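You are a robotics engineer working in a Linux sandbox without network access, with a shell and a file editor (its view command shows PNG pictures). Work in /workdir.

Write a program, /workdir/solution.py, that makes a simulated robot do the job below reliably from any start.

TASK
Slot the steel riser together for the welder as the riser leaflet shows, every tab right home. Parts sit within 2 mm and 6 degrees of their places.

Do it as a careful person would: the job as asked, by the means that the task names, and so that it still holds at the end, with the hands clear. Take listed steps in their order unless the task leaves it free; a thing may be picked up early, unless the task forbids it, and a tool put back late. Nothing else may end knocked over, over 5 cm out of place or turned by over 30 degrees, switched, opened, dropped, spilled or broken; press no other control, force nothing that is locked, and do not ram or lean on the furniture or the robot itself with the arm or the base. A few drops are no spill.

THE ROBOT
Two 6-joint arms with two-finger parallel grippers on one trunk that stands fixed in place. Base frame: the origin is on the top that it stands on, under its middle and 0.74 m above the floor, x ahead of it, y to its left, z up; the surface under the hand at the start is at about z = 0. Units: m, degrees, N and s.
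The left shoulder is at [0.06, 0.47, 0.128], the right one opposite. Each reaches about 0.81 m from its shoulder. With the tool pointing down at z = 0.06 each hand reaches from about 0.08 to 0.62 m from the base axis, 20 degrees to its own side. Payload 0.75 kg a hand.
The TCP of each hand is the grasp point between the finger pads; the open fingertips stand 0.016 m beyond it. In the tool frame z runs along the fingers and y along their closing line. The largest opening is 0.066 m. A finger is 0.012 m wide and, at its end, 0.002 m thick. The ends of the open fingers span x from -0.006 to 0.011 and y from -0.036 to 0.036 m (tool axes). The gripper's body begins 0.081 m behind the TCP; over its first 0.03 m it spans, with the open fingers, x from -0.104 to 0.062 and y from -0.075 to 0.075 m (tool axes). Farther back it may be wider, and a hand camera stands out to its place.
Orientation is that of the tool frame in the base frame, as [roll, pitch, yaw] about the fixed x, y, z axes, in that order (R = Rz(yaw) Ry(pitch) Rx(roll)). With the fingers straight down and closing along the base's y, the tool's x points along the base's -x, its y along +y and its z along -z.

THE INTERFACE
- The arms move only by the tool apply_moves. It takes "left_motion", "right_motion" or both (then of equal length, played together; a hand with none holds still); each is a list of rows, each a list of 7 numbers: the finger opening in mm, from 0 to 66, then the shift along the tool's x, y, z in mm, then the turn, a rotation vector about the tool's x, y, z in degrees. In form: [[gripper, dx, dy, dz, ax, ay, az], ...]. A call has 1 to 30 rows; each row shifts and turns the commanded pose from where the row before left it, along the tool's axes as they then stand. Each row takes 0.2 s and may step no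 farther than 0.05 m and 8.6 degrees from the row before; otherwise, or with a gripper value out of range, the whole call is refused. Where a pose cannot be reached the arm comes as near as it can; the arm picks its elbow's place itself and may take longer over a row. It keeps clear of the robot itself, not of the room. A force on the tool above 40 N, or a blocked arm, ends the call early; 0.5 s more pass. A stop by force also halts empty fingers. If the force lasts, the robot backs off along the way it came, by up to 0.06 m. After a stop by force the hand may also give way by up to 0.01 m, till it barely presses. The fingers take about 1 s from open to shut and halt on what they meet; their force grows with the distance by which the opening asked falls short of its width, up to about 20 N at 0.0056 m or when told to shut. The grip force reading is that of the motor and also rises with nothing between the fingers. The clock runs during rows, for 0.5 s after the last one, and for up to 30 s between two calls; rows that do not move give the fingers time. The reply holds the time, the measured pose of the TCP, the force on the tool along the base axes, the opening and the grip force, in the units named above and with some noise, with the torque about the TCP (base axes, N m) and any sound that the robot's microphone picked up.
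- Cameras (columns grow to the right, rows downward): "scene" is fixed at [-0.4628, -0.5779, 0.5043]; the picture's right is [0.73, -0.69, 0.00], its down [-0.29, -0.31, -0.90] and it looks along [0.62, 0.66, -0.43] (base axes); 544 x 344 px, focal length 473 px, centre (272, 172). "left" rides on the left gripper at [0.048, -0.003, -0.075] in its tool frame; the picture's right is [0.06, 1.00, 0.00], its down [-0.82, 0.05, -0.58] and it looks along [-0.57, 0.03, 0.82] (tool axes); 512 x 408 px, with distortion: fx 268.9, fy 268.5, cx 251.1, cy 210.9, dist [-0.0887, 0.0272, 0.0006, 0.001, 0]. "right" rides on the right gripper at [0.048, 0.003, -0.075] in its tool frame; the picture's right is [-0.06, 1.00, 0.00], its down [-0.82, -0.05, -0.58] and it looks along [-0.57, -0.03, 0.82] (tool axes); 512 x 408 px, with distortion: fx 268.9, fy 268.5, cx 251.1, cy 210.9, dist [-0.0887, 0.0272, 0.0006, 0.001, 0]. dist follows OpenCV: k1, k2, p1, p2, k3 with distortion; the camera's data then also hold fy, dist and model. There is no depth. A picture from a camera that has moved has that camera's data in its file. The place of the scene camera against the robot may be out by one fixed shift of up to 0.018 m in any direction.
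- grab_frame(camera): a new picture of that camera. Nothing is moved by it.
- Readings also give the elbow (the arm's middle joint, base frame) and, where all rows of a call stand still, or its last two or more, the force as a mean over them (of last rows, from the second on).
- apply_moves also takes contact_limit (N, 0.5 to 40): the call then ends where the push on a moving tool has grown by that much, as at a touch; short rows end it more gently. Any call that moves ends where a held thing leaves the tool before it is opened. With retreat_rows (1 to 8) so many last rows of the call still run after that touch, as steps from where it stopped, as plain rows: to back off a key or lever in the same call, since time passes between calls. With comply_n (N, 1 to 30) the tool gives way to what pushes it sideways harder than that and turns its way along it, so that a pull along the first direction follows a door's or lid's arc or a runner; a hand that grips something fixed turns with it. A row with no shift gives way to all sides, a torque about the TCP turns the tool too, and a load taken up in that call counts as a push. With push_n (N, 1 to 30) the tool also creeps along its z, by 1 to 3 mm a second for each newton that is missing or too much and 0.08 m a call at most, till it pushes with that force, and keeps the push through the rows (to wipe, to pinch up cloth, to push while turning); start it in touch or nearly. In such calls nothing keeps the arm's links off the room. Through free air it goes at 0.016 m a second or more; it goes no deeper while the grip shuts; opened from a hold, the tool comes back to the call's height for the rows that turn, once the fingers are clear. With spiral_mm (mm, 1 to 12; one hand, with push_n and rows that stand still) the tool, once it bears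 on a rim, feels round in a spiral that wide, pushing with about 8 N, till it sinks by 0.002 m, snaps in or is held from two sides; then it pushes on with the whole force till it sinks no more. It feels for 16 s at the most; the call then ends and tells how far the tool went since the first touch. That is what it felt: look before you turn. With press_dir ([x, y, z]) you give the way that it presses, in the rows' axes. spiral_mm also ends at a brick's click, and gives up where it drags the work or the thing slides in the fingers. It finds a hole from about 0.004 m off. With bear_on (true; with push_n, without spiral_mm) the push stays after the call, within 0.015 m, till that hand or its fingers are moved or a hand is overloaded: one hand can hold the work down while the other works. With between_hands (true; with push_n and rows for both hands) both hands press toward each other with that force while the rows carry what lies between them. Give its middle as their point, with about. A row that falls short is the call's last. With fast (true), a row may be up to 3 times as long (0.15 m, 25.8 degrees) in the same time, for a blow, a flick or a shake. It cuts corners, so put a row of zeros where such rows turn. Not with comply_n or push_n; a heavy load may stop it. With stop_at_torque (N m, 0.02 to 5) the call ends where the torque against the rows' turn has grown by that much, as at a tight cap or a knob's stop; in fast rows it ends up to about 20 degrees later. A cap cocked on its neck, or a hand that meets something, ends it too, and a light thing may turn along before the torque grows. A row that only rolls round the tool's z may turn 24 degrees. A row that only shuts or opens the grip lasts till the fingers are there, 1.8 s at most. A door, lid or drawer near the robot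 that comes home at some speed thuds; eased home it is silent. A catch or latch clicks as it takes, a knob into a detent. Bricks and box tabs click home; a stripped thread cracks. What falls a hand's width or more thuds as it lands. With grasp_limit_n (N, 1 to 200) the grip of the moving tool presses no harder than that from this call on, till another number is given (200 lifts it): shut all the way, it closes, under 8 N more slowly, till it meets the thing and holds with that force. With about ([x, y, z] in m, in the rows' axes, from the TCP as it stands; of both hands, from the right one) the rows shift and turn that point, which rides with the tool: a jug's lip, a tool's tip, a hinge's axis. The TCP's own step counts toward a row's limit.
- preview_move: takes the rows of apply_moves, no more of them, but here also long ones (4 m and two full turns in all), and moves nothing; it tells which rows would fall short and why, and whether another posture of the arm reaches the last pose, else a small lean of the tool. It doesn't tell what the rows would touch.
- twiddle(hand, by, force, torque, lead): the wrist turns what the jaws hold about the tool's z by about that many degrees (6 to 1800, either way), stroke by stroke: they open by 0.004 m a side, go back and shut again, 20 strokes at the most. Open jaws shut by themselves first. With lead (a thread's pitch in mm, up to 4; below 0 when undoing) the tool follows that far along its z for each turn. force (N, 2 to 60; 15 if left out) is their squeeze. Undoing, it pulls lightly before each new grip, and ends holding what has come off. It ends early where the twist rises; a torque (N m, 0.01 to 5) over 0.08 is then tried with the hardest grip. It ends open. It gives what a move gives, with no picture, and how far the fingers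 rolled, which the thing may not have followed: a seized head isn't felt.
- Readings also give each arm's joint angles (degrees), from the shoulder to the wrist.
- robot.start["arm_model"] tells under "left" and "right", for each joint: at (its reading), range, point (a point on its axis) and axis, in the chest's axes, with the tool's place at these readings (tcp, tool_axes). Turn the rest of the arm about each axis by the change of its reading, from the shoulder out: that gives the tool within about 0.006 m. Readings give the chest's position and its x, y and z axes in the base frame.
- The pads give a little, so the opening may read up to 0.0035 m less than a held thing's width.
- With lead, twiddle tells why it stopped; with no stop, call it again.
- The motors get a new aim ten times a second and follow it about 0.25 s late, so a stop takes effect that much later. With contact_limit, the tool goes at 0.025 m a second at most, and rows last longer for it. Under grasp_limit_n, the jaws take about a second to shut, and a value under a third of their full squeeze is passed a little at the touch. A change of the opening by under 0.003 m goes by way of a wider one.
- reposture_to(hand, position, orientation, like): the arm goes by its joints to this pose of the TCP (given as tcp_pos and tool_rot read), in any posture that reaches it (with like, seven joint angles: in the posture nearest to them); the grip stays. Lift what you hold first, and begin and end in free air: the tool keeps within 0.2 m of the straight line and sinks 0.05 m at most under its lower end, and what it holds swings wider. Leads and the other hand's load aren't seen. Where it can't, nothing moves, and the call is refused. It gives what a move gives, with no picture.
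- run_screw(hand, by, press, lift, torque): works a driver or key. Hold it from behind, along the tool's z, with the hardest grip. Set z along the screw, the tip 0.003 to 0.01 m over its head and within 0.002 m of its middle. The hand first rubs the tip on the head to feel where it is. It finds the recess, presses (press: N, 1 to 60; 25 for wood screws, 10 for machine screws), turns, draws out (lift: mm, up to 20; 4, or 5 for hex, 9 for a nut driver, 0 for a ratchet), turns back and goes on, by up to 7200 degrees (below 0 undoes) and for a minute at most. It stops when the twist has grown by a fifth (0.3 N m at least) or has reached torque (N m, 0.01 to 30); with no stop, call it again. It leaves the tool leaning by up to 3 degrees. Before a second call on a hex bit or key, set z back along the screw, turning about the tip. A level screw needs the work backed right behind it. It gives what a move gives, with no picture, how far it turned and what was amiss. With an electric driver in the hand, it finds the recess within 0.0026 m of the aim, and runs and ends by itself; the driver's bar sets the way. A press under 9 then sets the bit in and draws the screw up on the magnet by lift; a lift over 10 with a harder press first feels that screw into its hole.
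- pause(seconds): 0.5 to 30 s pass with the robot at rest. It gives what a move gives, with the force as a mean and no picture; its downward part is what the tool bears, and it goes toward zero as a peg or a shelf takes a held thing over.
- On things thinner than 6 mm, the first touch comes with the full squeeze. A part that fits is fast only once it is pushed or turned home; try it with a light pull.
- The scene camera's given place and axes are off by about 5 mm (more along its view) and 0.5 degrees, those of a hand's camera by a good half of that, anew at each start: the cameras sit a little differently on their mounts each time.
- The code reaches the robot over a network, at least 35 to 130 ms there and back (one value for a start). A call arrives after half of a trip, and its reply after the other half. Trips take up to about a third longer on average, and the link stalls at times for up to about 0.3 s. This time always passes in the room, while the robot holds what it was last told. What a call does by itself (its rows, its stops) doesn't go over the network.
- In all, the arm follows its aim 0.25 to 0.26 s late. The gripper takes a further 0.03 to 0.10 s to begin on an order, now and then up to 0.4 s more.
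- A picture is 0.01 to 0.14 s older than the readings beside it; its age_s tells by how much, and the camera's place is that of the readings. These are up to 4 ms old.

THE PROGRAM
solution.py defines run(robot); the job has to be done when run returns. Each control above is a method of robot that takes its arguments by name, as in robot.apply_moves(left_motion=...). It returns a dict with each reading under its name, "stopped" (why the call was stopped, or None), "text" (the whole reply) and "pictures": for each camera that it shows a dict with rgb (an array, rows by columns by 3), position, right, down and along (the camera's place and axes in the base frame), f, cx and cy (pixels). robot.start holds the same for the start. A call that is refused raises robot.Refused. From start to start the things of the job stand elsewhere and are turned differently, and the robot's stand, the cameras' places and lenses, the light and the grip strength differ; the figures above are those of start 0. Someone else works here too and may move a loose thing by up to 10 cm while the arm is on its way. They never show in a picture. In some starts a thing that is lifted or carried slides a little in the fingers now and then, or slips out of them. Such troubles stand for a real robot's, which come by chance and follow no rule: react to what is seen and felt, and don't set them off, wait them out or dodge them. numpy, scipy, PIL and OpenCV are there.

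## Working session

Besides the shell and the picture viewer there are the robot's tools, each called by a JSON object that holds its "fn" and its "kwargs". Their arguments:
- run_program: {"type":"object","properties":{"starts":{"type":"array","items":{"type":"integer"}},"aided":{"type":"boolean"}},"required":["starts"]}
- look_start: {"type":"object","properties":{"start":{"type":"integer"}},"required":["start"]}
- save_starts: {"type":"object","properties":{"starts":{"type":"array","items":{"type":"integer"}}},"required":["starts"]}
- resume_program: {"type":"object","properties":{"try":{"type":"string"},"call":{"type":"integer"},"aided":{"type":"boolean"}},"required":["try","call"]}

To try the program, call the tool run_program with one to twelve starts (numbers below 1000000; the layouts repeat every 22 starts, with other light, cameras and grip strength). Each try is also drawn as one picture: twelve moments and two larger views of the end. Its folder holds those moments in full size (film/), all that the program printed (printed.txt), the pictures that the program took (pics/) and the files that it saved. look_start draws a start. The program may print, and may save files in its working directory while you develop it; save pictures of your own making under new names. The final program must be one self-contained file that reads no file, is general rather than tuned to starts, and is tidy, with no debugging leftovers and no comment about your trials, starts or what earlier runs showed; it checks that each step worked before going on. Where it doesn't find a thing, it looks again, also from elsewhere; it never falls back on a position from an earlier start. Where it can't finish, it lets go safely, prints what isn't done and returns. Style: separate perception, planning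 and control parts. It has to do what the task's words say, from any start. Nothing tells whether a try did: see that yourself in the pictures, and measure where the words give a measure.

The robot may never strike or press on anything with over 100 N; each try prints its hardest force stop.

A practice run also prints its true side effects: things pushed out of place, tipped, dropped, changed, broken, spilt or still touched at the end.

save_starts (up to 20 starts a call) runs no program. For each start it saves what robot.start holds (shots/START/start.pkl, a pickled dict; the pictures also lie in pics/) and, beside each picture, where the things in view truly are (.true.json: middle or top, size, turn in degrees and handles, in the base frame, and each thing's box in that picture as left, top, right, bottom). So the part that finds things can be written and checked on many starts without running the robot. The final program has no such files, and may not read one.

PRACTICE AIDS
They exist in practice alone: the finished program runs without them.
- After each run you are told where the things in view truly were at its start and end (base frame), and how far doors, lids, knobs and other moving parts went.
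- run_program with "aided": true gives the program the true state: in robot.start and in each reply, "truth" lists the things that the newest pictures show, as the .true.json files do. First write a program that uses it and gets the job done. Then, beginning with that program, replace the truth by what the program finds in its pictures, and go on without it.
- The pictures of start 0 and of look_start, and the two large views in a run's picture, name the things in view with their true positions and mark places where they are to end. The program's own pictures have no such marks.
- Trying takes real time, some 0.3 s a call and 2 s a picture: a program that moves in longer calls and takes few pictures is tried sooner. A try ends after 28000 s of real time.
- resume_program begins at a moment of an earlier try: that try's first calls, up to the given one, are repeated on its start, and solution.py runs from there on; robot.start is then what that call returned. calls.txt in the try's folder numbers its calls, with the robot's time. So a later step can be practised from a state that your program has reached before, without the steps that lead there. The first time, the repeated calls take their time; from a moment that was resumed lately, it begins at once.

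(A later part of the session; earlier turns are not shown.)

```bash
cd /workdir && cat src/i_job.py && cat exlib4.py
```

```text
# ======================================================================================
# Control: the job.
# ======================================================================================

# A look is a place (x, distance from the middle toward the arm's own side), a yaw toward the middle and a pitch;
# then, if not the usual ones, the camera's distance and the degrees by which the place is off its axis.
FIRST_LOOKS = ((140, 40, 90, 10, 330, 5), (140, 80, 50, 0, 330, 5), (100, 0, 110, -10, 330, 5), (200, 120, 70, 10, 330, 5))
SURVEY_LOOKS = ((150, 250, 90, 5), (230, 160, 20, 0), (230, 310, 20, 0), (60, 290, 90, 5), (40, 160, 110, 0))
SECOND_LOOKS = ((130, 60, 60, -5), (130, 230, 20, -10), (270, 220, 70, 0), (170, 330, -20, 0), (20, 210, 150, -10))
# Looks without their place: at the bare sole plate, at where something was last seen (two rounds), at the finished work.
CALIBRATION_LOOKS = ((90, 5, 200, 5), (90, -25, 220, 10), (30, 0, 210, 15), (150, 0, 210, 15))
NEAR_LOOKS = (((90, 0), (20, -5), (150, -5), (-30, 10)), ((55, -20), (120, -20), (0, 15), (90, 20)))
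LAST_LOOKS = ((65, -35, 280, 8), (115, -35, 280, 8))
# The middles of the patches in which the bench is searched closely.
PATCHES = np.array([(x, side * y, 0.0) for y in (70, 210, 340) for x in (250, 130, 10) for side in (1, -1)])
# Where a hand waits (x, distance from the middle, height, yaw toward the middle).
RESTS = ((170, 260, 230, 90), (230, 360, 250, 30), (110, 300, 300, 160), (250, 420, 330, 0))
# How many steps in a row may pass without another part going home.
PATIENCE = 14


class Job:
    def __init__(self, robot):
        self.link = Link(robot)
        self.arms = self.link.arms
        self.bench = Bench()
        self.planner = Planner(self.bench, self.arms)
        self.calibration = Calibration([arm.model for arm in self.arms])
        self.surveyed = self.inspected = False

    # Getting about

    def reach(self, arm, goal):
        """Go to a pose if there is a way."""
        arm.drift = np.eye(4)
        route = self.planner.route(arm, goal)
        if route is not None:
            arm.follow(route)
        return route is not None

    def rests(self, arm):
        poses = [hand_pose((x, y * arm.sign, z), -yaw * arm.sign) for x, y, z, yaw in RESTS]
        return [(at, q) for at, q in zip(poses, map(arm.joints_for, poses)) if q is not None]

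    def park(self, *arms):
        for arm in arms:
            any(self.reach(arm, at) for at, _ in self.rests(arm))

    def go(self, arm, goal, then=()):
        """Go to a pose, with the other arm making way for it and for the poses that are to follow."""
        other, room = self.planner.other(arm), self.planner.hands(arm, [goal, *then], OPEN)
        if self.planner.keeps_off(other, other.q, room, 15) and self.reach(arm, goal):
            return
        for at, q in self.rests(other):
            if self.planner.keeps_off(other, q, room, 25) and self.planner.route(arm, goal, [q]) and self.reach(other, at) and self.reach(arm, goal):
                return
        self.planner.setbacks.append((arm, arm.joints_for(goal)))
        raise Trouble(f"the {arm.side} hand has no way to its goal")

    def slide(self, arm, goal):
        """Go straight to a pose nearby."""
        joints = self.planner.line(arm, arm.q, goal)
        if joints is None:
            raise Trouble(f"the {arm.side} arm cannot reach far enough")
        arm.follow(joints, True)

    def withdraw(self, arm):
        """Lift the held part clear, or draw the empty fingers back."""
        if arm.held is None:
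            arm.creep(arm.tool @ shift(0, 0, -18), 6)
            self.slide(arm, arm.tool @ shift(0, 0, -30))
        else:
            arm.creep(shift(0, 0, 15) @ arm.tool, 5)
            self.slide(arm, shift(0, 0, self.planner.hover_height(arm, arm.tool)) @ arm.tool)

    # Finding things

    def turn_to(self, arm, x, y, yaw, pitch, distance=290, below=12):
        """Aim a hand's camera at a place on the bench, with the fingers out of its way, if it can get there."""
        arm.opening = OPEN
        return self.reach(arm, aimed(arm, np.array([x, y * arm.sign, 0]), -yaw * arm.sign, pitch, distance, below))

    @staticmethod
    def looks_at(arm, point, sides):
        return [(point[0], point[1] * arm.sign, *side) for side in sides]

    def views_from(self, arm, looks):
        for look in looks:
            if self.turn_to(arm, *look):
                yield arm.picture()

    def calibrate(self, arm, view):
        """Improve the arms' models by a view of the sole plate; whether the view shows that plate."""
        if self.bench.sole is None and not self.bench.find_sole(view):
            return False
        earlier = sum(record[0] is arm.model for record in self.calibration.records)
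        fit = register(view, [self.bench.sole], [], (75, 24, 15, 9)[min(earlier, 3)])
        share, count = fit.agreement()
        if share < 0.45 or count < 100:
            return False
        self.calibration.add(arm.model, arm.q, inv(self.bench.sole.pose) @ view.pose, fit.doubt(view))
        self.calibration.solve(self.bench.sole)
        return True

    def survey(self):
        """Calibrate both arms on the sole plate, and find everything on the bench."""
        for arm in self.arms:
            arm.unfold(shift(-60, 20 * arm.sign, 20) @ arm.tool)
            self.park(arm)
        shots = []
        for arm in self.arms:
            first = next((view for view in self.views_from(arm, FIRST_LOOKS) if self.calibrate(arm, view)), None)
            if first is None:
                raise Impasse(f"the {arm.side} hand's camera does not find the sole plate")
            shots.append((arm, arm.q, first))
            for view in self.views_from(arm, self.looks_at(arm, self.bench.sole.pose[:3, 3], CALIBRATION_LOOKS)):
                self.calibrate(arm, view)
            for view in self.views_from(arm, SURVEY_LOOKS):
                self.calibrate(arm, view)
                shots.append((arm, arm.q, view))
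            self.park(arm)
        for arm, q, view in shots:
            view.pose = arm.model.camera(q)[0]
        self.bench.take_stock([view for _, _, view in shots])
        self.surveyed = True

    def tour(self, looks):
        """Views from some looks for each arm, as far as the free hands can get there."""
        views = []
        for arm, own in zip(self.arms, looks):
            if own and arm.held is None:
                self.park(self.planner.other(arm))
                views += self.views_from(arm, own)
        return views

    def round_at(self, centre, sides):
        return centre, [self.looks_at(arm, centre, sides) * int(arm.sign * centre[1] > -100) for arm in self.arms]

    def rounds(self):
        """The rounds of a search: where things were last seen, then all over the bench, the second time patch by patch."""
        wide = [(None, [looks] * 2) for looks in (SECOND_LOOKS, SURVEY_LOOKS)]
        for centre, looks in [self.round_at(patch, NEAR_LOOKS[0]) for patch in PATCHES] if self.bench.searches else wide:
            while self.bench.leads:
                lead = self.bench.leads.pop()
                yield from (self.round_at(lead, sides) for sides in NEAR_LOOKS)
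            yield centre, looks

    def search(self):
        """Look for all that is missing."""
        for centre, looks in self.rounds():
            views = [] if self.bench.complete() else self.tour(looks)
            if views:
                self.bench.take_stock(views, centre)
        self.bench.astray.clear()
        self.bench.searches += 1

    def look(self, arms, base, part, hints=()):
        """Measure a part and what holds it, and the hands against them."""
        views, bodies = [arm.picture() for arm in arms], self.bench.bodies()
        pads = None if arms[0].held is None else inv(arms[0].grip) @ PADS
        before = [body.pose for body in bodies]
        for body, share in zip((base, part), self.bench.examine(views, base, part, pads, hints)):
            if share < 0.45:
                set_poses(bodies, before)
                raise Astray(body)
        for arm, view in zip(arms, views):
            arm.seen_from(view)

    def inspect(self):
        """Look the work over twice with both hands, and count as lost any part that is amiss both times."""
        findings = []
        for side in LAST_LOOKS:
            arms = [arm for arm in self.arms if self.turn_to(arm, *self.looks_at(arm, self.bench.sole.pose[:3, 3], [side])[0])]
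            findings.append(self.bench.amiss([arm.picture() for arm in arms]) if arms else [])
        for part in findings[0]:
            if part in findings[1]:
                self.bench.lose(part)
        self.inspected = self.bench.next_kind() is None

    # Moving parts

    def pick(self, plan):
        arm, part, grasp = plan.arm, plan.part, plan.grasp
        part.pose = part.pose @ turn("z", plan.spin)
        tool = part.pose @ grasp.tool
        arm.opening = grasp.opening
        self.go(arm, tool @ shift(0, 0, -Planner.LOOK_BACK), [tool, shift(0, 0, 50) @ tool])
        for back, step, tolerance in ((grasp.stand_off(part.kind) + 10, 12, 1.5), (0, 5, 0.8)):
            self.look([arm], part.base or part, part, [part.pose] * (part.base is self.bench.sole))
            arm.creep(part.pose @ grasp.tool @ shift(0, 0, -back), step, tolerance)
        if np.hypot(*arm.miss(part.pose @ grasp.tool)[:2]) > 3.5:
            raise Trouble(f"the {arm.side} hand does not get to the {part.name}")
        arm.take(part, grasp)
        self.withdraw(arm)

    def seated(self, plan):
        return self.bench.place_of(plan.part.kind, plan.base, plan.seat) @ turn("z", plan.turn)

    def over_seat(self, plan, height, inward=0.0):
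        """The tool pose that holds the part at some height over its seat."""
        at = self.seated(plan)
        aside = inward * unit(plan.base.pose[:3, 3] - at[:3, 3]) if plan.base is self.bench.sole else 0
        return pose(height * UP + aside) @ at @ inv(plan.arm.grip)

    def bring_over(self, plan):
        plan.arm.drift, kind = np.eye(4), plan.part.kind
        low = self.over_seat(plan, 0, kind.inward)
        self.go(plan.arm, shift(0, 0, self.planner.hover_height(plan.arm, low, kind.gates[0] + 22)) @ low, [low])

    def watch(self, plan, hints=()):
        """Measure the part against the work from both hands; how high it is over its seat."""
        self.look([plan.arm, self.planner.other(plan.arm)], plan.base, plan.part, hints)
        return self.bench.off_seat(plan.part, plan.base, plan.seat)[1]

    def lower(self, plan, height, feeling):
        """Lower the part to a height over its seat, if need be feeling for the way in; whether it got there."""
        arm, hints = plan.arm, [self.seated(plan)] * (height < 0)
        for _ in range(3):
            arm.sink(self.over_seat(plan, height), 2.6 if height < 0 else 3.0)
            above = self.watch(plan, hints)
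            arm.ease()
            if above < max(height + 4, 2.5):
                return True
            if min(abs(above - gate) for gate in plan.part.kind.gates) < 3:
                if not feeling:
                    break
                feeling = False
                arm.feel()
                self.watch(plan, hints)
        return False

    def insert(self, plan, feeling):
        """Bring the held part down into its seat, lining it up over each gate; whether it got home."""
        arm, kind = plan.arm, plan.part.kind
        arm.creep(self.over_seat(plan, kind.gates[0] + 14, kind.inward), 7, 2.5)
        self.watch(plan)
        for gate in kind.gates:
            if not self.lower(plan, gate + 3.5, feeling):
                return False
            for _ in range(2):
                aside, _, angle = arm.miss(self.over_seat(plan, 0))
                if aside > 1.3 or angle > 1.5:
                    arm.creep(self.over_seat(plan, gate + 3), 3, 0.7)
                    self.watch(plan)
        return self.lower(plan, -1.5, feeling)

    def let_go(self, plan):
        plan.part.base = None if plan.base is TABLE else plan.base
        plan.arm.release()
        self.withdraw(plan.arm)

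    def set_down(self, plan):
        """Lower the held part till the table bears it."""
        self.bring_over(plan)
        plan.arm.creep(self.over_seat(plan, 12), 7, 2.5)
        plan.arm.sink(self.over_seat(plan, 3))
        plan.arm.sink(self.over_seat(plan, -4), 2.0, 3.5)
        plan.arm.ease()
        self.let_go(plan)
        plan.part.pose = self.seated(plan)

    def place(self, plan):
        """Put the held part into its seat under the other hand's eye, and check that it stays home."""
        part, watcher = plan.part, self.planner.other(plan.arm)
        watcher.opening = OPEN
        self.bring_over(plan)
        if not any(self.reach(watcher, post) for margin in (20, 10) for post in self.planner.posts(plan, margin)[:12]):
            raise Trouble("the other hand finds no place to watch from")
        self.watch(plan)
        if not any(self.insert(plan, feeling) for feeling in (False, True)):
            raise Trouble(f"the {part.name} does not go home")
        self.let_go(plan)
        self.watch(plan, [self.seated(plan)])
        if not self.bench.is_home(part, plan.base, plan.seat):
            raise Trouble(f"the {part.name} is not home")
        if plan.base is self.bench.sole:
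            part.seat = plan.seat
            self.planner.setbacks.clear()

    def carry_out(self, plan):
        if plan.arm.held is None:
            self.pick(plan)
        (self.set_down if plan.base is TABLE else self.place)(plan)

    # The course of the job

    def advance(self):
        """Take the next step that the job needs."""
        bench, kind = self.bench, self.bench.next_kind()
        if not self.surveyed:
            self.survey()
        elif not bench.complete() and bench.searches < (1 if bench.spare(kind) else 2):
            self.search()
        elif kind is None:
            self.inspect()
        elif not bench.spare(kind):
            raise Impasse(f"no {kind.name} is to be found")
        else:
            plan = self.planner.next_step(kind)
            if plan is None:
                raise Impasse(f"no {kind.name} can be brought to its seat")
            self.carry_out(plan)

    def regroup(self, trouble):
        """After a step that failed: see what the hands still hold, learn from it, and take them clear."""
        self.link.act("pause", seconds=1.0)
        slipped = [arm for arm in self.arms if arm.let_slip()]
        if not slipped:
            self.planner.setbacks += [(arm, arm.q) for arm in self.arms]
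            if isinstance(trouble, Astray) and all(arm.held is not trouble.body for arm in self.arms):
                self.bench.lose(trouble.body)
        for arm in slipped:
            self.bench.lose(arm.held)
            arm.held = None
        for arm in self.arms:
            arm.fumbles += 1
            with contextlib.suppress(Trouble):
                arm.ease()
                if arm.tool[2, 3] < Planner.CRUISE:
                    self.withdraw(arm)

    def attempt(self, step, *arguments):
        try:
            step(*arguments)
        except Trouble as trouble:
            self.regroup(trouble)

    def wind_up(self):
        """Put down whatever is still held, take the hands clear, and tell what is not done."""
        for arm, planning in itertools.product(self.arms, (self.planner.to_rack, self.planner.lay_aside, self.planner.lay_aside)):
            plan = arm.held and planning(arm.held)
            if plan:
                self.attempt(self.carry_out, plan)
        for arm in self.arms:
            self.attempt(self.park, arm)
        undone = [kind.name for kind in LEAFLET_ORDER for _ in self.bench.empty_seats(kind)]
        print(f"Not fitted: {', '.join(undone)}." if undone else "All parts of the riser are home.")

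    def run(self):
        most, idle = 0, 0
        try:
            while not self.inspected:
                self.attempt(self.advance)
                home = sum(part.seat is not None for part in self.bench.parts)
                most, idle = max(most, home), 0 if home > most else idle + 1
                if idle > PATIENCE:
                    raise Impasse("too many steps in a row have failed")
        except Impasse as impasse:
            print(f"Giving up: {impasse}.")
        finally:
            self.wind_up()


def run(robot):
    Job(robot).run()


import pickle,time,traceback,sys
np.set_printoptions(precision=1,suppress=True,linewidth=200)
LOG=[];MOVES=[];LOOKS=[];OUT=open('ex.txt','w');T0=time.time();CUR={}
def P(*a): print(*a,file=OUT,flush=True)
RGB=open('rgb.bin','wb')
def stash(p):
    RGB.write(np.ascontiguousarray(p['rgb'],np.uint8).tobytes()); RGB.flush(); return dict(p,rgb=len(LOG))
def tw(T):
    t=to_twist(T); return '('+' '.join(f'{v:.1f}' for v in t[:3])+' | '+' '.join(f'{v:.1f}' for v in t[3:]/DEG)+')'
def now(): return f"[{CUR['job'].link.reading['time']:.0f}s #{CUR.get('calls',0)}]"
class Spy:
    def __init__(s,robot): s.robot=robot; s.start=robot.start; s.Refused=robot.Refused
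    def __getattr__(s,name):
        f=getattr(s.robot,name)
        def call(**k):
            r=f(**k); CUR['calls']=CUR.get('calls',0)+1
            if name=='preview_move': return r
            CUR['reply']=r
            if r.get('stopped') or 'out of reach' in r.get('text',''): P('STOP',now(),name,r.get('stopped'),[l for l in r['text'].split('\n') if ':' not in l[:26] or 'reach' in l])
            if 'sound' in r.get('text','').lower(): P('SOUND',now(),[l for l in r['text'].split('\n') if 'sound' in l.lower()])
            return r
        return call
def wrap_method(cls,name):
    def deco(f):
        old=getattr(cls,name); setattr(cls,name,lambda *a,**k:f(old,*a,**k))
    return deco
@wrap_method(Arm,'picture')
def _(old,self):
    v=old(self); r=CUR['reply']; v.index=len(LOG)
    LOG.append(dict(tag=CUR.get('tag',''),side=self.side,pic=stash(r['pictures'][self.side]),pose=v.pose.copy(),tools={a.side:a.tool for a in self.link.arms},widths={a.side:a.width for a in self.link.arms},
       seat=self.model.seat,q={a.side:a.q for a in self.link.arms},truth=r.get('truth'),time=self.link.reading['time'],late=gap(View(r['pictures'][self.side]).pose,self.chain.forward(self.q)@self.model.mount)))
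    return v
@wrap_method(Arm,'send')
def _(old,self,aims,*o):
    a0,q0=self.aim.copy(),self.q.copy()
    try: return old(self,aims,*o)
    finally: MOVES.append(dict(side=self.side,a0=a0,q0=q0,aims=np.array(aims),q=self.q.copy(),load=self.load,t=self.link.reading['time'],f=self.value('ft_force'),w=self.width,tag=CUR.get('tag',''),by=sys._getframe(2).f_code.co_name,goal=CUR.pop('goal',None),tool=self.tool,call=CUR.get('calls')))
@wrap_method(Arm,'nudge')
def _(old,self,tool,*a,**k):
    CUR['goal']=self.joints_for(tool,self.q); old(self,tool,*a,**k); e=apply(self.tool,self.tip)-apply(tool,self.tip)
    CUR.setdefault('trace',[]).append(f"{e[0]:.1f},{e[1]:.1f},{e[2]:.1f}/{gap(self.tool,tool)[1]:.1f}")
@wrap_method(Arm,'creep')
def _(old,self,*a,**k):
    CUR['trace']=[]
    try: return old(self,*a,**k)
    finally: P('    creep',' '.join(CUR['trace']))
@wrap_method(Arm,'sink')
def _(old,self,tool,*a,**k):
    n=len(MOVES); f0=np.array(self.value('ft_force')); tip=self.tip; r=None
    try: r=old(self,tool,*a,**k); return r
    finally: P('    sink',self.unstrained is not None,' '.join("%.1f,%.1f,%.1f"%tuple(apply(m['tool'],tip)-apply(tool,tip))+f"f{m['f'][2]-f0[2]:.0f}" for m in MOVES[n:]))
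@wrap_method(Arm,'take')
def _(old,self,part,grasp):
    try: old(self,part,grasp)
    finally: P('  take',now(),f'width {self.width:.1f}',self.held and tw(self.grip@grasp.tool))
def state(b): return [(x.name,x.pose.copy(),getattr(getattr(x,'base',None),'name',None),getattr(x,'seat',None)) for x in b.bodies()]
@wrap_method(Bench,'examine')
def _(old,self,views,base,part,pads=None,hints=(),*a,**k):
    B=self.bodies(); rec=dict(views=[v.index for v in views],poses=[v.pose.copy() for v in views],state=state(self),base=B.index(base),loose=B.index(part),pads=pads,hints=hints,tag=CUR.get('tag',''))
    plan=CUR.get('plan'); p0=part.pose.copy(); t=time.process_time()
    CUR['fits']=0; fit=old(self,views,base,part,pads,hints,*a,**k); rec['after']=state(self); rec['poses_after']=[v.pose.copy() for v in views]; LOOKS.append(rec)
    s='%.2f %.2f h%d cam '%(*fit,CUR['fits'])+' '.join('%.1f'%gap(v.pose,p)[0] for v,p in zip(views,rec['poses']))
    if pads is not None: s+=' slip '+tw(inv(pads)@inv(inv(rec['poses'][0])@p0)@inv(views[0].pose)@part.pose@pads)
    s+=' seat '+tw(inv(plan.base.pose@plan.seat@turn('z',plan.turn))@part.pose) if len(views)>1 and plan and part is plan.part else ' moved '+tw(inv(p0)@part.pose)
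    P(f'  look {len(LOOKS)-1} {now()}',s,f'cpu {time.process_time()-t:.1f}'); return fit
STOCKS=[]
@wrap_method(Bench,'take_stock')
def _(old,self,views,centre=None):
    B=self.bodies(); t=time.process_time(); STOCKS.append(dict(views=[v.index for v in views],poses=[v.pose.copy() for v in views],state=state(self),centre=centre,astray=[b.name for b in self.astray]))
    old(self,views,centre); STOCKS[-1]['after']=state(self)
    P('STOCK',len(STOCKS)-1,now(),len(views),'views',centre,'found',[(b.name[-6:],b.pose[:3,3].round().tolist(),round(lean(b.pose)),getattr(b,'seat',None) is not None) for b in self.bodies() if b not in B],'missing',[k.name for k in self.missing()],f'cpu {time.process_time()-t:.0f}')
@wrap_method(Bench,'amiss')
def _(old,self,views):
    r=old(self,views); P('AMISS',now(),len(views),[p.name for p in r]); return r
@wrap_method(Job,'search')
def _(old,self): CUR['tag']='search'; snapshot(); return old(self)
@wrap_method(Job,'inspect')
def _(old,self): CUR['tag']='inspect'; snapshot(); return old(self)
@wrap_method(Job,'set_down')
def _(old,self,plan): CUR['plan']=plan; CUR['tag']='set down'; snapshot(); P('SETDOWN',now(),plan.seat[:3,3],lean(plan.seat)); return old(self,plan)
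@wrap_method(Arm,'feel')
def _(old,self): old(self); P('FEEL',now(),[l for l in CUR['reply']['text'].split('\n') if ':' not in l[:26]])
@wrap_method(Bench,'refit')
def _(old,self,*a,**k): CUR['fits']=CUR.get('fits',0)+1; return old(self,*a,**k)
@wrap_method(Job,'pick')
def _(old,self,plan):
    snapshot(); CUR['plan']=plan; CUR['tag']='pick '+plan.part.name; P('PICK',now(),plan.part.name,plan.arm.side,plan.part.pose[:3,3],'seat',plan.base.name,plan.seat[:3,3],f'lean {lean(plan.part.pose@turn("z",plan.spin)@plan.grasp.tool@DOWN):.0f} width {plan.grasp.width} price {plan.price:.0f}')
    return old(self,plan)
@wrap_method(Job,'place')
def _(old,self,plan,*a,**k):
    CUR['plan']=plan; CUR['tag']='place '+plan.part.name; snapshot(); P('PLACE',now()); r=old(self,plan,*a,**k); P('HOME',now(),plan.part.name,np.array(self.bench.off_seat(plan.part,plan.base,plan.seat))); return r
@wrap_method(Job,'survey')
def _(old,self):
    CUR['tag']='survey'; old(self)
    CUR['errors']=[a.model.errors.copy() for a in self.arms]
SNAPS={}
def snapshot():
    job=CUR['job']; B=job.bench.bodies()
    SNAPS[CUR.get('calls',0)]=dict(state=state(job.bench),leads=list(job.bench.leads),searches=job.bench.searches,reading={k:v for k,v in job.link.reading.items() if k!='pictures'},arms=[dict({k:copy.deepcopy(getattr(a,k)) for k in ('q','aim','band','way','lead','opening','grip','drift','fumbles','unstrained')},grasp=a.grasp and dataclasses.asdict(a.grasp),held=B.index(a.held) if a.held in B else None,errors=a.model.errors.copy()) for a in job.arms])
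_init=Trouble.__init__
def _noisy(self,*a):
    _init(self,*a); P('TROUBLE',now(),*a); snapshot()
Trouble.__init__=_noisy
def bench_of(state):
    b=Bench(); named={}; KINDS={k.name:k for k in LEAFLET_ORDER}
    for name,at,base,seat in state:
        if name in KINDS:
            p=Part(KINDS[name],at.copy(),named.get(base)); b.parts.append(p)
            if seat is not None: p.seat=min(p.kind.seats,key=lambda s:np.abs(s-seat).sum())
        elif name in RACKS: named[name]=b.racks[name]=Body(name,RACKS[name][0],at.copy())
        elif name=='sole plate': named[name]=b.sole=Body(name,SOLE,at.copy())
        else: b.leaflet=Body(name,LEAFLET,at.copy())
    return b
def restore(robot,folder,call):
    D=pickle.load(open(f'/workdir/runs/{folder}/log.pkl','rb')); snap=D['snaps'][call]; spy=Spy(robot); spy.start=D['start']
    CUR['job']=job=Job(spy); CUR['calls']=call; CUR['errors']=D['errors']; CUR['start']=D['start']
    job.bench.__dict__.update(bench_of(snap['state']).__dict__); B=job.bench.bodies()
    for a,s in zip(job.arms,snap['arms']):
        a.model.errors=s['errors'].copy()
        for k in ('q','aim','band','way','lead','opening','grip','drift'): setattr(a,k,s[k])
        a.held=None if s['held'] is None else B[s['held']]
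        a.fumbles=s.get('fumbles',0); a.unstrained=s.get('unstrained')
        a.grasp=Grasp(**s['grasp']) if s.get('grasp') else a.held and Grasp(inv(a.grip),a.held.kind.width,min(a.held.kind.width+11,OPEN),0)
    job.bench.leads=snap.get('leads',[x for x in [snap.get('last_seen')] if x is not None]); job.bench.searches=snap.get('searches',0)
    job.link.reading=snap['reading']; P('RESUMED',folder,call,[np.array(robot.start[a.side+'_tcp_pos'])*1000-np.array(a.value('tcp_pos'))*1000 for a in job.arms])
    job.surveyed=True
    return job
RESUME=None
def trial(job): job.run()
def run(robot):
    CUR['job']=job=restore(robot,*RESUME) if RESUME else Job(Spy(robot))
    try: trial(job)
    except Impasse as e: P('IMPASSE',e)
    except Exception: P(traceback.format_exc()); print('CRASH',traceback.format_exc()[-300:])
    finally:
        P('END',now(),f'real {time.time()-T0:.0f}')
        pickle.dump(dict(pics=LOG,moves=MOVES,looks=LOOKS,stocks=STOCKS,snaps=SNAPS,start=CUR.get('start') or dict(robot.start),errors=CUR.get('errors')),open('log.pkl','wb'))
```

```bash
cd /workdir && cat src/h_control.py src/c_parts.py; cat p9.py
```

```text
# ======================================================================================
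# Control: the two arms.
# ======================================================================================


class Trouble(Exception):
    """A step did not work."""


class Astray(Trouble):
    """A thing is not where it was thought to be."""

    def __init__(self, body):
        super().__init__(f"the {body.name} is not where it was")
        self.body = body


class Impasse(Exception):
    """The job cannot go on."""


class Link:
    """The robot and its newest readings."""

    def __init__(self, robot):
        self.robot, self.reading = robot, robot.start
        self.arms = [Arm(self, side) for side in ("left", "right")]

    def ask(self, control, **arguments):
        try:
            return getattr(self.robot, control)(**arguments)
        except self.robot.Refused as refusal:
            raise Trouble(f"the robot refused a call: {refusal}") from refusal

    def act(self, control, **arguments):
        self.reading = self.ask(control, **arguments)
        for arm in self.arms:
            arm.read()
            if self.reading["stopped"]:
                arm.start_afresh()
        return self.reading


class Arm:
    """One arm. Poses given to it and by it are true ones; its model turns them into motor terms."""

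    # Friction gives each joint a dead band: it moves only once its aim leads it by about this much.
    DEAD_BAND = np.array([0.16, 0.75, 0.42, 0.18, 0.2, 0.2]) * DEG
    # The least error for which a joint's aim is taken across its dead band.
    WORTH_TURNING = np.array([0.04, 0.12, 0.18, 0.3, 0.25, 0.4]) * DEG
    # The usual middle of the dead band, which the arm's weight shifts.
    SAG = np.array([0, -0.5, -0.2, 0, 0, 0]) * DEG
    GAIN = 0.85

    def __init__(self, link, side):
        self.link, self.side, self.sign = link, side, 1 if side == "left" else -1
        self.motion = f"{side}_motion"
        start = link.reading
        self.chain = Chain(start["arm_model"][side], np.array(start["chest position"]) * 1000)
        self.lens = View(start["pictures"][side])
        self.model = ArmModel(self.chain, inv(self.read_pose()) @ self.lens.pose)
        self.q = self.chain.at.copy()
        self.aim = self.q.copy()
        self.band = self.DEAD_BAND.copy()
        self.way = np.zeros(6)  # the way in which each joint last moved
        self.lead = np.zeros(6)  # how far its aim led it then
        self.unstrained = None  # band, way and lead from before the hand began to press on something
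        self.opening = OPEN
        self.held, self.grasp, self.grip = None, None, None  # a part, how it was taken, and its pose in the tool frame
        self.fumbles = 0  # steps that have failed with this part in the fingers
        self.drift = np.eye(4)
        self.cramps = {}

    def value(self, name):
        return self.link.reading[f"{self.side}_{name}"]

    def read_pose(self):
        return pose(np.array(self.value("tcp_pos")) * 1000, Rotation.from_euler("xyz", self.value("tool_rot"), degrees=True).as_matrix())

    def read(self):
        """Joint angles from both the joint and the tool readings, which are rounded differently."""
        q = np.array(self.value("joint angles"))[self.chain.moving] * DEG
        tool, J = self.chain.jacobian(q)
        weight = 1 / spread(0.08, 0.04)
        rows = np.vstack([J * weight[:, None], np.eye(6) / (0.05 * DEG)])
        self.q = q + np.linalg.lstsq(rows, np.append(to_twist(inv(tool) @ self.read_pose()) * weight, np.zeros(6)), rcond=None)[0]
        if self.held is not None:
            self.held.pose = self.tool @ self.grip

    @property
    def width(self):
        return self.value("width") * 1000

    @property
    def gape(self):
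        return self.opening if self.held is None else self.grasp.width

    @property
    def bias(self):
        """How far each joint's aim is from its reading in the middle of its dead band."""
        return self.lead - self.way * self.band

    @property
    def tip(self):
        """The point, in the tool frame, that has to be in the right place."""
        return np.array([PAD_MIDDLE, 0, FINGERTIP]) if self.held is None else self.grip[:3, 3]

    @property
    def load(self):
        return 0.0 if self.held is None else self.held.kind.mass

    @property
    def tool(self):
        return self.drift @ self.model.tool(self.q, self.load)

    def layout(self, q):
        """The true tool pose, joint places and joint axes at some readings."""
        tool, points, axes = self.chain.layout(q + self.model.bend(q, self.load))
        return self.drift @ pose(self.model.errors[12:15]) @ tool, points, axes

    def joints_for(self, tool, seed=None):
        return self.model.reading_for(inv(self.drift) @ tool, seed, self.load)

    def cramp(self, q, opening):
        """A price for a posture near the arm's own foot, by how much nearer the robot would still let it go."""
        tool, key = self.chain.forward(q), (opening, *np.round(q / DEG))
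        to_foot = (self.chain.points[0] - tool[:3, 3]) * (1, 1, 0)
        if np.linalg.norm(to_foot) < 250 and key not in self.cramps:
            if self.held is None and self.opening != opening:
                self.set_fingers(opening)
            ends = [self.chain.inverse(pose(spare * (unit(to_foot) - 0.7 * UP)) @ tool, q) for spare in (0, 3, 6, 9, 12)]
            ends = list(itertools.takewhile(lambda end: end is not None, ends))
            rows = self.rows_through([*np.linspace(self.aim, q, 9)[1:-1], *ends], 100)
            short = re.search(r"fall short: row ([\d, ]*\d)", self.link.ask("preview_move", **{self.motion: rows})["text"])
            first = min([int(row) - 8 for row in short[1].split(",") if int(row) >= 8] + [len(ends)]) if short else len(ends)
            self.cramps[key] = (np.inf, 45, 22, 9, 3, 0)[first]
        return self.cramps.get(key, 0)

    def rows_through(self, aims, stride=1):
        rows, last = [], self.chain.forward(self.aim)
        for command in map(self.chain.forward, aims):
            distance, angle = gap(last, command)
            count = int(max(distance / 49, angle / 8.4) / stride) + 1
            for part in [blend(last, command, (k + 1) / count) for k in range(count)]:
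                twist = to_twist(inv(last) @ part)
                rows.append([float(v) for v in (self.opening, *twist[:3], *(twist[3:] / DEG))])
                last = part
        return rows

    def send(self, aims, gently=False):
        """Give the motors some aims (joint angles) in turn; whether the robot took all of them as they were.

        Gentle moves are steadier, and yield to a hard push.
        """
        rows = self.rows_through(aims)
        options = {"comply_n": 30} if gently and all(np.abs(row[1:4]).max() > 0.05 for row in rows) else {}
        for first in range(0, len(rows), 30):
            reply = self.link.act("apply_moves", **{self.motion: rows[first:first + 30]}, **options)
            if reply["stopped"] or "out of reach" in reply["text"]:
                self.start_afresh()
                if reply["stopped"] or gap(*map(self.chain.forward, (self.q + self.bias, aims[-1])))[0] > 15:
                    raise Trouble(f"the {self.side} arm was stopped: {reply['stopped'] or 'out of reach'}")
                return False
        self.aim = aims[-1]
        if any(arm.let_slip() for arm in self.link.arms):
            raise Trouble("a part has left the fingers")
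        return True

    def unfold(self, tool):
        """Go by the joints to the usual posture for a pose nearby; the elbow may begin straight or past it."""
        q, like = self.joints_for(tool), np.array(self.value("joint angles"))
        if q is not None:
            goal, like[self.chain.moving] = self.chain.forward(q), q / DEG
            self.link.act("reposture_to", hand=self.side, position=(goal[:3, 3] / 1000).tolist(), like=like.tolist(),
                          orientation=Rotation.from_matrix(goal[:3, :3]).as_euler("xyz", degrees=True).tolist())
            self.start_afresh()

    def start_afresh(self):
        """After a call that ended early, the robot counts rows from where the arm has got to."""
        self.aim, self.way, self.lead = self.q.copy(), np.zeros(6), self.SAG
        self.unstrained = None

    def let_slip(self):
        return self.held is not None and self.width < 2.5

    def follow(self, joints, gently=False):
        """Go along some joint readings, with each joint's aim leading it by its dead band.

        The robot's sum of the rows may wander from ours, so half of any unusual bias is put down to that.
        """
        wander = (self.bias - self.SAG) / 2
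        self.aim, self.lead = self.aim - wander, self.lead - wander
        aims, way, bias = [], self.way, self.bias
        for last, q in zip([self.q, *joints], joints):
            way = np.where(np.abs(q - last) > 2 * self.WORTH_TURNING, np.sign(q - last), way)
            aims.append(q + bias + way * self.band)
        if self.send(aims, gently):
            self.way, self.lead = way, self.aim - self.q

    def nudge(self, tool):
        """One small step toward a pose, learning about the dead bands from how it goes."""
        if gap(self.tool, tool)[1] < 0.6:
            tool = pose(apply(tool, self.tip) - self.tool[:3, :3] @ self.tip, self.tool[:3, :3])
        goal = self.joints_for(tool, self.q)
        if goal is None:
            raise Trouble(f"the {self.side} arm cannot reach far enough")
        error, before = goal - self.q, self.q
        wanted = np.sign(error) * (np.abs(error) > self.WORTH_TURNING)
        lead = np.where((wanted == 0) & (self.way != 0), self.aim - self.q, self.lead + 0.9 * (wanted - self.way) * self.band)
        if not self.send([self.q + self.GAIN * error + lead], True):
            return
        lead, slid = self.aim - self.q, (self.q - before) * np.sign(error) > np.clip(np.abs(error) / 3, 0.03 * DEG, 0.1 * DEG)
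        band = np.clip((self.lead - lead) * self.way / 2, 0.4 * self.DEAD_BAND, 1.7 * self.DEAD_BAND)
        turned = wanted * self.way < 0
        self.band = np.where(turned & (slid | (band > 0.9 * self.band)), (self.band + band * np.where(slid, 1, 1.3)) / 2, self.band)
        onward = (np.sign(error) * self.way >= 0) & ((lead - self.lead) * np.sign(error) > 0)
        fresh = slid & ((wanted != 0) | (np.sign(error) == self.way)) | onward
        self.way, self.lead = np.where(fresh, np.sign(error), self.way), np.where(fresh, lead, self.lead)

    def miss(self, tool):
        """How far the tip is from where a pose would have it: sideways and upward (mm), and in angle (degrees)."""
        x, y, z = apply(self.tool, self.tip) - apply(tool, self.tip)
        return np.hypot(x, y), z, gap(self.tool, tool)[1]

    def creep(self, tool, step, tolerance=None):
        """Go straight to a pose in steps, correcting by the readings."""
        start = self.tool
        count = max(round(np.linalg.norm(apply(start, self.tip) - apply(tool, self.tip)) / step), 1)
        for k in range(1, count + 1):
            self.nudge(pose((1 - k / count) * (apply(start, self.tip) - apply(tool, self.tip))) @ tool)
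        for _ in range(5 if tolerance else 0):
            aside, above, angle = self.miss(tool)
            if max(aside, abs(above) / 1.5, angle / 1.2) > tolerance:
                self.nudge(tool)

    def sink(self, tool, step=3.0, patience=9.0):
        """Go down to a pose in steps, steering sideways, unless something holds the hand up by so many mm."""
        lost = 0.0
        while self.miss(tool)[1] > step / 3 and lost < patience:
            if lost < 1.5:
                self.unstrained = self.band, self.way, self.lead
            above = self.miss(tool)[1]
            drop = min(step, max(above, 2.0))
            self.nudge(shift(0, 0, above - drop) @ tool)
            lost = max(lost + self.GAIN * drop - (above - self.miss(tool)[1]), 0.0)
        if lost < 3:
            self.unstrained = None

    def ease(self):
        """Stop pressing on what has held the hand up."""
        if self.unstrained is not None:
            (self.band, self.way, self.lead), self.unstrained = self.unstrained, None
            self.send([self.q + self.bias], True)

    def feel(self):
        """Press the held part down lightly, and feel round for the hole that it has missed."""
        down = (-UP @ self.tool[:3, :3]).tolist()
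        self.link.act("apply_moves", **{self.motion: [[0.0] * 7] * 3}, push_n=6, spiral_mm=4, press_dir=down)
        self.start_afresh()

    def set_fingers(self, opening):
        self.opening = opening
        self.send([self.aim] * 2)

    def take(self, part, grasp):
        """Shut the fingers on a part, which the pads then centre and square up."""
        tool = self.tool
        self.set_fingers(0.0)
        if not -4 < self.width - grasp.width < 2:
            self.set_fingers(grasp.opening)
            raise Astray(part)
        off = to_twist(inv(tool @ PADS) @ part.pose @ grasp.tool @ PADS) * (1, 0, 1, 0, 1, 0)
        self.held, self.grasp, self.grip = part, grasp, PADS @ from_twist(off) @ inv(grasp.tool @ PADS)
        self.fumbles, part.base = 0, None

    def release(self):
        self.held = None
        self.set_fingers(self.grasp.opening)

    def picture(self):
        """A view from the hand's camera, with the fingers of both hands screened off."""
        view = View(self.link.ask("grab_frame", camera=self.side)["pictures"][self.side])
        view.pose = self.tool @ self.model.seat
        for arm in self.link.arms:
            shape = (fingers if arm is self else whole_hand)(round(max(arm.width, 0)))
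            view.screen_off(shape, arm.tool)
            view.blank(shape, arm.tool)
        return view

    def seen_from(self, view):
        """Take a fitted view from the hand's camera as the truth about the hand, and about what it holds."""
        self.drift = view.pose @ inv(self.model.camera(self.q, self.load)[0])
        if self.held is not None:
            self.grip = inv(self.tool) @ self.held.pose


# ======================================================================================
# The kit, as drawn on the leaflet and measured on the parts. A part's origin is the middle
# of the face or shoulder that it sits on; flat parts stand in their own x-z plane.
# ======================================================================================


def plate(outline, holes=(), pieces=()):
    """A flat part; convex pieces may stand for it where clearance is reckoned."""
    prism = Prism(outline, -3, 3, holes, turn("x", 90), 1.6)
    prism.hulls = [Hull([(x, y, z) for x, z in piece for y in (-3, 3)]) for piece in pieces] or prism.hulls
    return Shape(prism)


def tab(x, width):
    half = [(width / 2, 0), (width / 2, -9.2), (width / 2 - 1.3, -10.5)]
    return [(x - u, z) for u, z in half] + [(x + u, z) for u, z in half[::-1]]


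def collar(bore, spigot, radius, height):
    return Shape(Turned([(bore, -spigot), (6.5, -spigot), (8, 1.5 - spigot), (8, 0), (radius, 0), (radius, height),
                         (bore + 1, height), (bore, height - 1)]))


SOLE = Shape(Prism(rounded(190, 128, 8), -12, 0, outline_step=4, holes=[
    *(rectangle(x, y, 15.3, 7.3) for x in (-13, 13) for y in (-17, 17)),
    *(rectangle(0, y, 7.3, 19.3) for y in (-36, 36)),
    *(rectangle(x, y, 7.3, 17.3) for x in (-30, 30) for y in (-38, 38)),
    *(circle(x, 0, 17.2) for x in (-74, 74))]))
SOLE_TOP = 12.0

BUSH = collar(5.1, 10, 13, 12)
BOSS = collar(4.9, 8, 15, 20)
PILOT = Shape(Turned([(0, -11), (3.4, -11), (4.5, -9.9), (4.5, 0), (9, 0), (9, 10), (5, 10), (5, 18.5), (1.3, 28), (0, 28)], step=1.2))
GUSSET = plate([(-15, 0), *tab(0, 18), (15, 0), (15, 12), (-4.5, 46), (-15, 46)])
CHEEK = plate(mirrored([*tab(13, 14), (54, 0), (54, 60), (50, 60), (50, 67.5), (48.7, 69), (41.3, 69), (40, 67.5), (40, 60),
                        (36.1, 60), (33.6, 56), (33.6, 30), (26.4, 30), (26.4, 56), (23.9, 60)]), [circle(0, 32, 24)],
              [mirrored([(20, -10.5), (54, 0), (54, 60)]), rectangle(-45, 64.5, 10, 9), rectangle(45, 64.5, 10, 9)])
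WEB = plate(mirrored([(10.9, 0), (13.4, 5), (13.4, 30.5), (20.6, 30.5), (20.6, 5), (23.1, 0), *tab(38, 16), (52, 0), (52, 14), (28, 60)]))
TOP = Shape(Prism(rounded(119.6, 55.6, 5.5), 0, 8, outline_step=2.5, bevel=1, holes=[
    circle(0, 0, 16.8), *(rectangle(x, y, 11.3, 7.1) for x in (-45, 45) for y in (-17.2, 17.2))]))

PLATE_RACK = Shape(block(0, 0, 170, 130, 0, 5), *(block(x + side, 0, 5, 110, 5, 16, step=7) for x in (-69, -23, 23, 69) for side in (-6.2, 6.2)))
BUSH_RACK = Shape(block(0, 0, 170, 190, 0, 5), block(0, -66, 170, 48, 5, 17, [circle(x, -66, 17.2, 16) for x in (-56, -4, 52)]),
                  block(52, 2, 40, 40, 5, 17, [circle(52, 2, 10, 12)]), *(block(x, 66, 8, 40, 5, 17, step=6) for x in (-38, 6)),
                  *(block(x + side, 2, 5, 36, 5, 16, step=6) for x in (-62, -16) for side in (-6.2, 6.2)))
LEAFLET = Shape(Prism(rectangle(0, 148, 420, 296), -3, 0, frame=turn("x", 63), step=10))


@dataclasses.dataclass(eq=False)
class Kind:
    """One kind of part: its look, where it goes, and how to hold it."""

    name: str
    shape: Shape
    mass: float
    turns: tuple  # the turns about its z axis that leave it the same
    seats: list  # in the sole plate's frame
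    gates: tuple  # the heights over its seat at which it has to enter something
    width: float  # across the pads
    grips: tuple  # points (x, z) between the pads, the usual one first
    depth: float  # how far the fingertips reach past such a point
    rolls: tuple  # the turns about its x axis with which it may lie or lean after a fall
    pinches: tuple = ()  # where it can be taken once it lies: x, z, slope of the closing line, width and finger opening
    rests_on: "Kind" = None  # what locates it, if not the sole plate
    inward: float = 0.0  # how far toward the middle it keeps while it passes its neighbours

    def __post_init__(self):
        self.round, self.thin = len(self.turns) > 2, self.width < 10
        self.spins = (0,) if len(self.turns) > 1 else (0, 180)
        self.height = self.shape.bounds[1][2]
        self.middle = self.grips[0][1] * UP if self.round else np.mean(self.shape.bounds, 0)
        self.skin = np.concatenate([hull.skin(8) for hull in self.shape.hulls])

    def at_rest(self, attitude):
        """Its pose on a level at the origin when it is turned as in some pose."""
        centred = pose(rotation=attitude[:3, :3]) @ shift(*-self.middle)
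        lying = self.round and abs(attitude[2, 2]) < 0.01
        return shift(0, 0, self.width / 2 if lying else -apply(centred, self.skin)[:, 2].min()) @ centred

    def postures(self, roll, step=20):
        """Its poses on a level at the origin when it is tipped about its x axis and turned in steps."""
        yaws = [0] if self.round and roll % 180 == 0 else range(0, 360, step)
        return [self.at_rest(turn("z", yaw) @ turn("x", roll)) for yaw in yaws]


ANY_TURN = tuple(range(0, 360, 15))
ACROSS = turn("z", 90)
TOPPLED = (30, 50, 70, 90, 105)

BUSHES = Kind("short bush", BUSH, 0.05, ANY_TURN, [shift(x) for x in (-74, 74)], gates=(10,),
              width=26, grips=((0, 9),), depth=7.3, rolls=(90, 180), pinches=((0, 1, 90, 22, 32),))
GUSSETS = Kind("gusset", GUSSET, 0.06, (0,), [turn("z", yaw) @ shift(36) for yaw in (90, -90)], gates=(10.5,),
               width=6, grips=((-6, 30),), depth=9, rolls=(*TOPPLED, *np.negative(TOPPLED)),
               pinches=((0, 10, 0, 30, 42), (-6, 17.75, 90, 56.5, 66), (0, -8, 0, 18, 28)))
CHEEKS = Kind("cheek plate", CHEEK, 0.28, (0, 180), [shift(0, y) for y in (-17, 17)], gates=(10.5,),
              width=6, grips=((0, 54), (-16, 54), (16, 54)), depth=6, rolls=TOPPLED,
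              pinches=((0, 42, 0, 52.8, 56.2), (0, 51, 90, 18, 28)), inward=4.0)
WEBS = Kind("cross web", WEB, 0.22, (0, 180), [shift(x) @ ACROSS for x in (-30, 30)], gates=(60, 30, 10.5),
            width=6, grips=((-1.3, 55),), depth=6, rolls=TOPPLED, pinches=((0, 19, 0, 26.8, 30.2), (0, 30, 90, 60, 66)))
TOPS = Kind("top plate", TOP, 0.39, (0, 180), [shift(0, 0, 60)], gates=(9,),
            width=56, grips=((0, 4), (0, 9)), depth=8, rolls=(0, 15, 35), rests_on=CHEEKS)
BOSSES = Kind("tall boss", BOSS, 0.11, ANY_TURN, [shift(0, 0, 68)], gates=(8,),
              width=30, grips=((0, 13),), depth=9, rolls=(90, 180), pinches=((0, 6, 90, 28, 38),), rests_on=TOPS)
PILOTS = Kind("brass pilot", PILOT, 0.035, ANY_TURN, [shift(0, 0, 88)], gates=(11,),
              width=18, grips=((0, 7.5),), depth=5.8, rolls=(90,), pinches=((0, 8.5, 90, 39, 49),), rests_on=BOSSES)

LEAFLET_ORDER = (BUSHES, GUSSETS, CHEEKS, WEBS, TOPS, BOSSES, PILOTS)
ROUND_KINDS = [kind for kind in LEAFLET_ORDER if kind.round]

RACKS = {
    "plate rack": (PLATE_RACK, [(kind, shift(x, 0, 16) @ ACROSS) for kind, x in ((CHEEKS, -69), (CHEEKS, -23), (WEBS, 23), (WEBS, 69))]),
    "bush rack": (BUSH_RACK, [(GUSSETS, shift(x, 2, 16) @ ACROSS) for x in (-62, -16)] + [(TOPS, shift(-16, 66, 17))])}

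# ======================================================================================
# The hand, in the tool frame.
# ======================================================================================

OPEN = 66.0
FINGERTIP = 16.0
PAD_MIDDLE = 3.0
PAD_HALF_WIDTH = 6.0
PADS = shift(PAD_MIDDLE, 0, FINGERTIP - 6)
FINGER_SECTIONS = ((FINGERTIP, -2.5, 9, 0, 2.5), (0, -9.2, 12.8, 0, 10), (-40, -26, 25, 3, 27), (-60, -32, 32, 4, 31))


def box_corners(x, y, z):
    return np.array(list(itertools.product(x, y, z)), float)


@functools.lru_cache(None)
def fingers(opening):
    one = np.concatenate([box_corners((x0, x1), (opening / 2 + y0, opening / 2 + y1), (z,)) for z, x0, x1, y0, y1 in FINGER_SECTIONS])
    return Shape(Hull(one), Hull(one * (1, -1, 1)))


@functools.lru_cache(None)
def whole_hand(opening):
    """Fingers, carriages, rail, camera, bracket and wrist."""
    boxes = [((-33, 33), (-opening / 2 - 34, opening / 2 + 34), (-81, -58)), ((-36, 38), (-75, 75), (-111, -81)),
             ((35, 64), (-24, 24), (-115, -68)), ((-104, -30), (-26, 26), (-160, -85)), ((-40, 40), (-40, 40), (-225, -111))]
    return Shape(fingers(opening), *(Hull(box_corners(*box)) for box in boxes))


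@functools.lru_cache(None)
def hand_skin(opening):
    return np.concatenate([hull.skin(5 if k < 2 else 16) for k, hull in enumerate(whole_hand(opening).hulls)])


from p7 import *
R=Replay('runs/034_start18'); b,views,c=stock_of(R,1); base=b.racks['bush rack']; group=b.group(base)
for nm,shape in (('loaded',Shape(*(Shape(body.shape, frame=inv(base.pose) @ body.pose) for body in group))),('bare',base.shape)):
  scenery=[x for x in b.bodies() if x not in group]
  for view in views:
    for at in sweep([view],shape,spots(10,c,130),[turn('z',y) for y in range(0,360,8)],7,2):
        body=Body('',shape,at); snap([view],[body],moves_about(at,(9,3),(9,3),0,0,0,(6,1.5)),3)
        s1=b.settle_on([view],body,scenery); print(nm,body.pose[:3,3].round(),round(heading(body.pose)),np.round(s1,2),np.round(b.settle_on(views,body,scenery),2))
```

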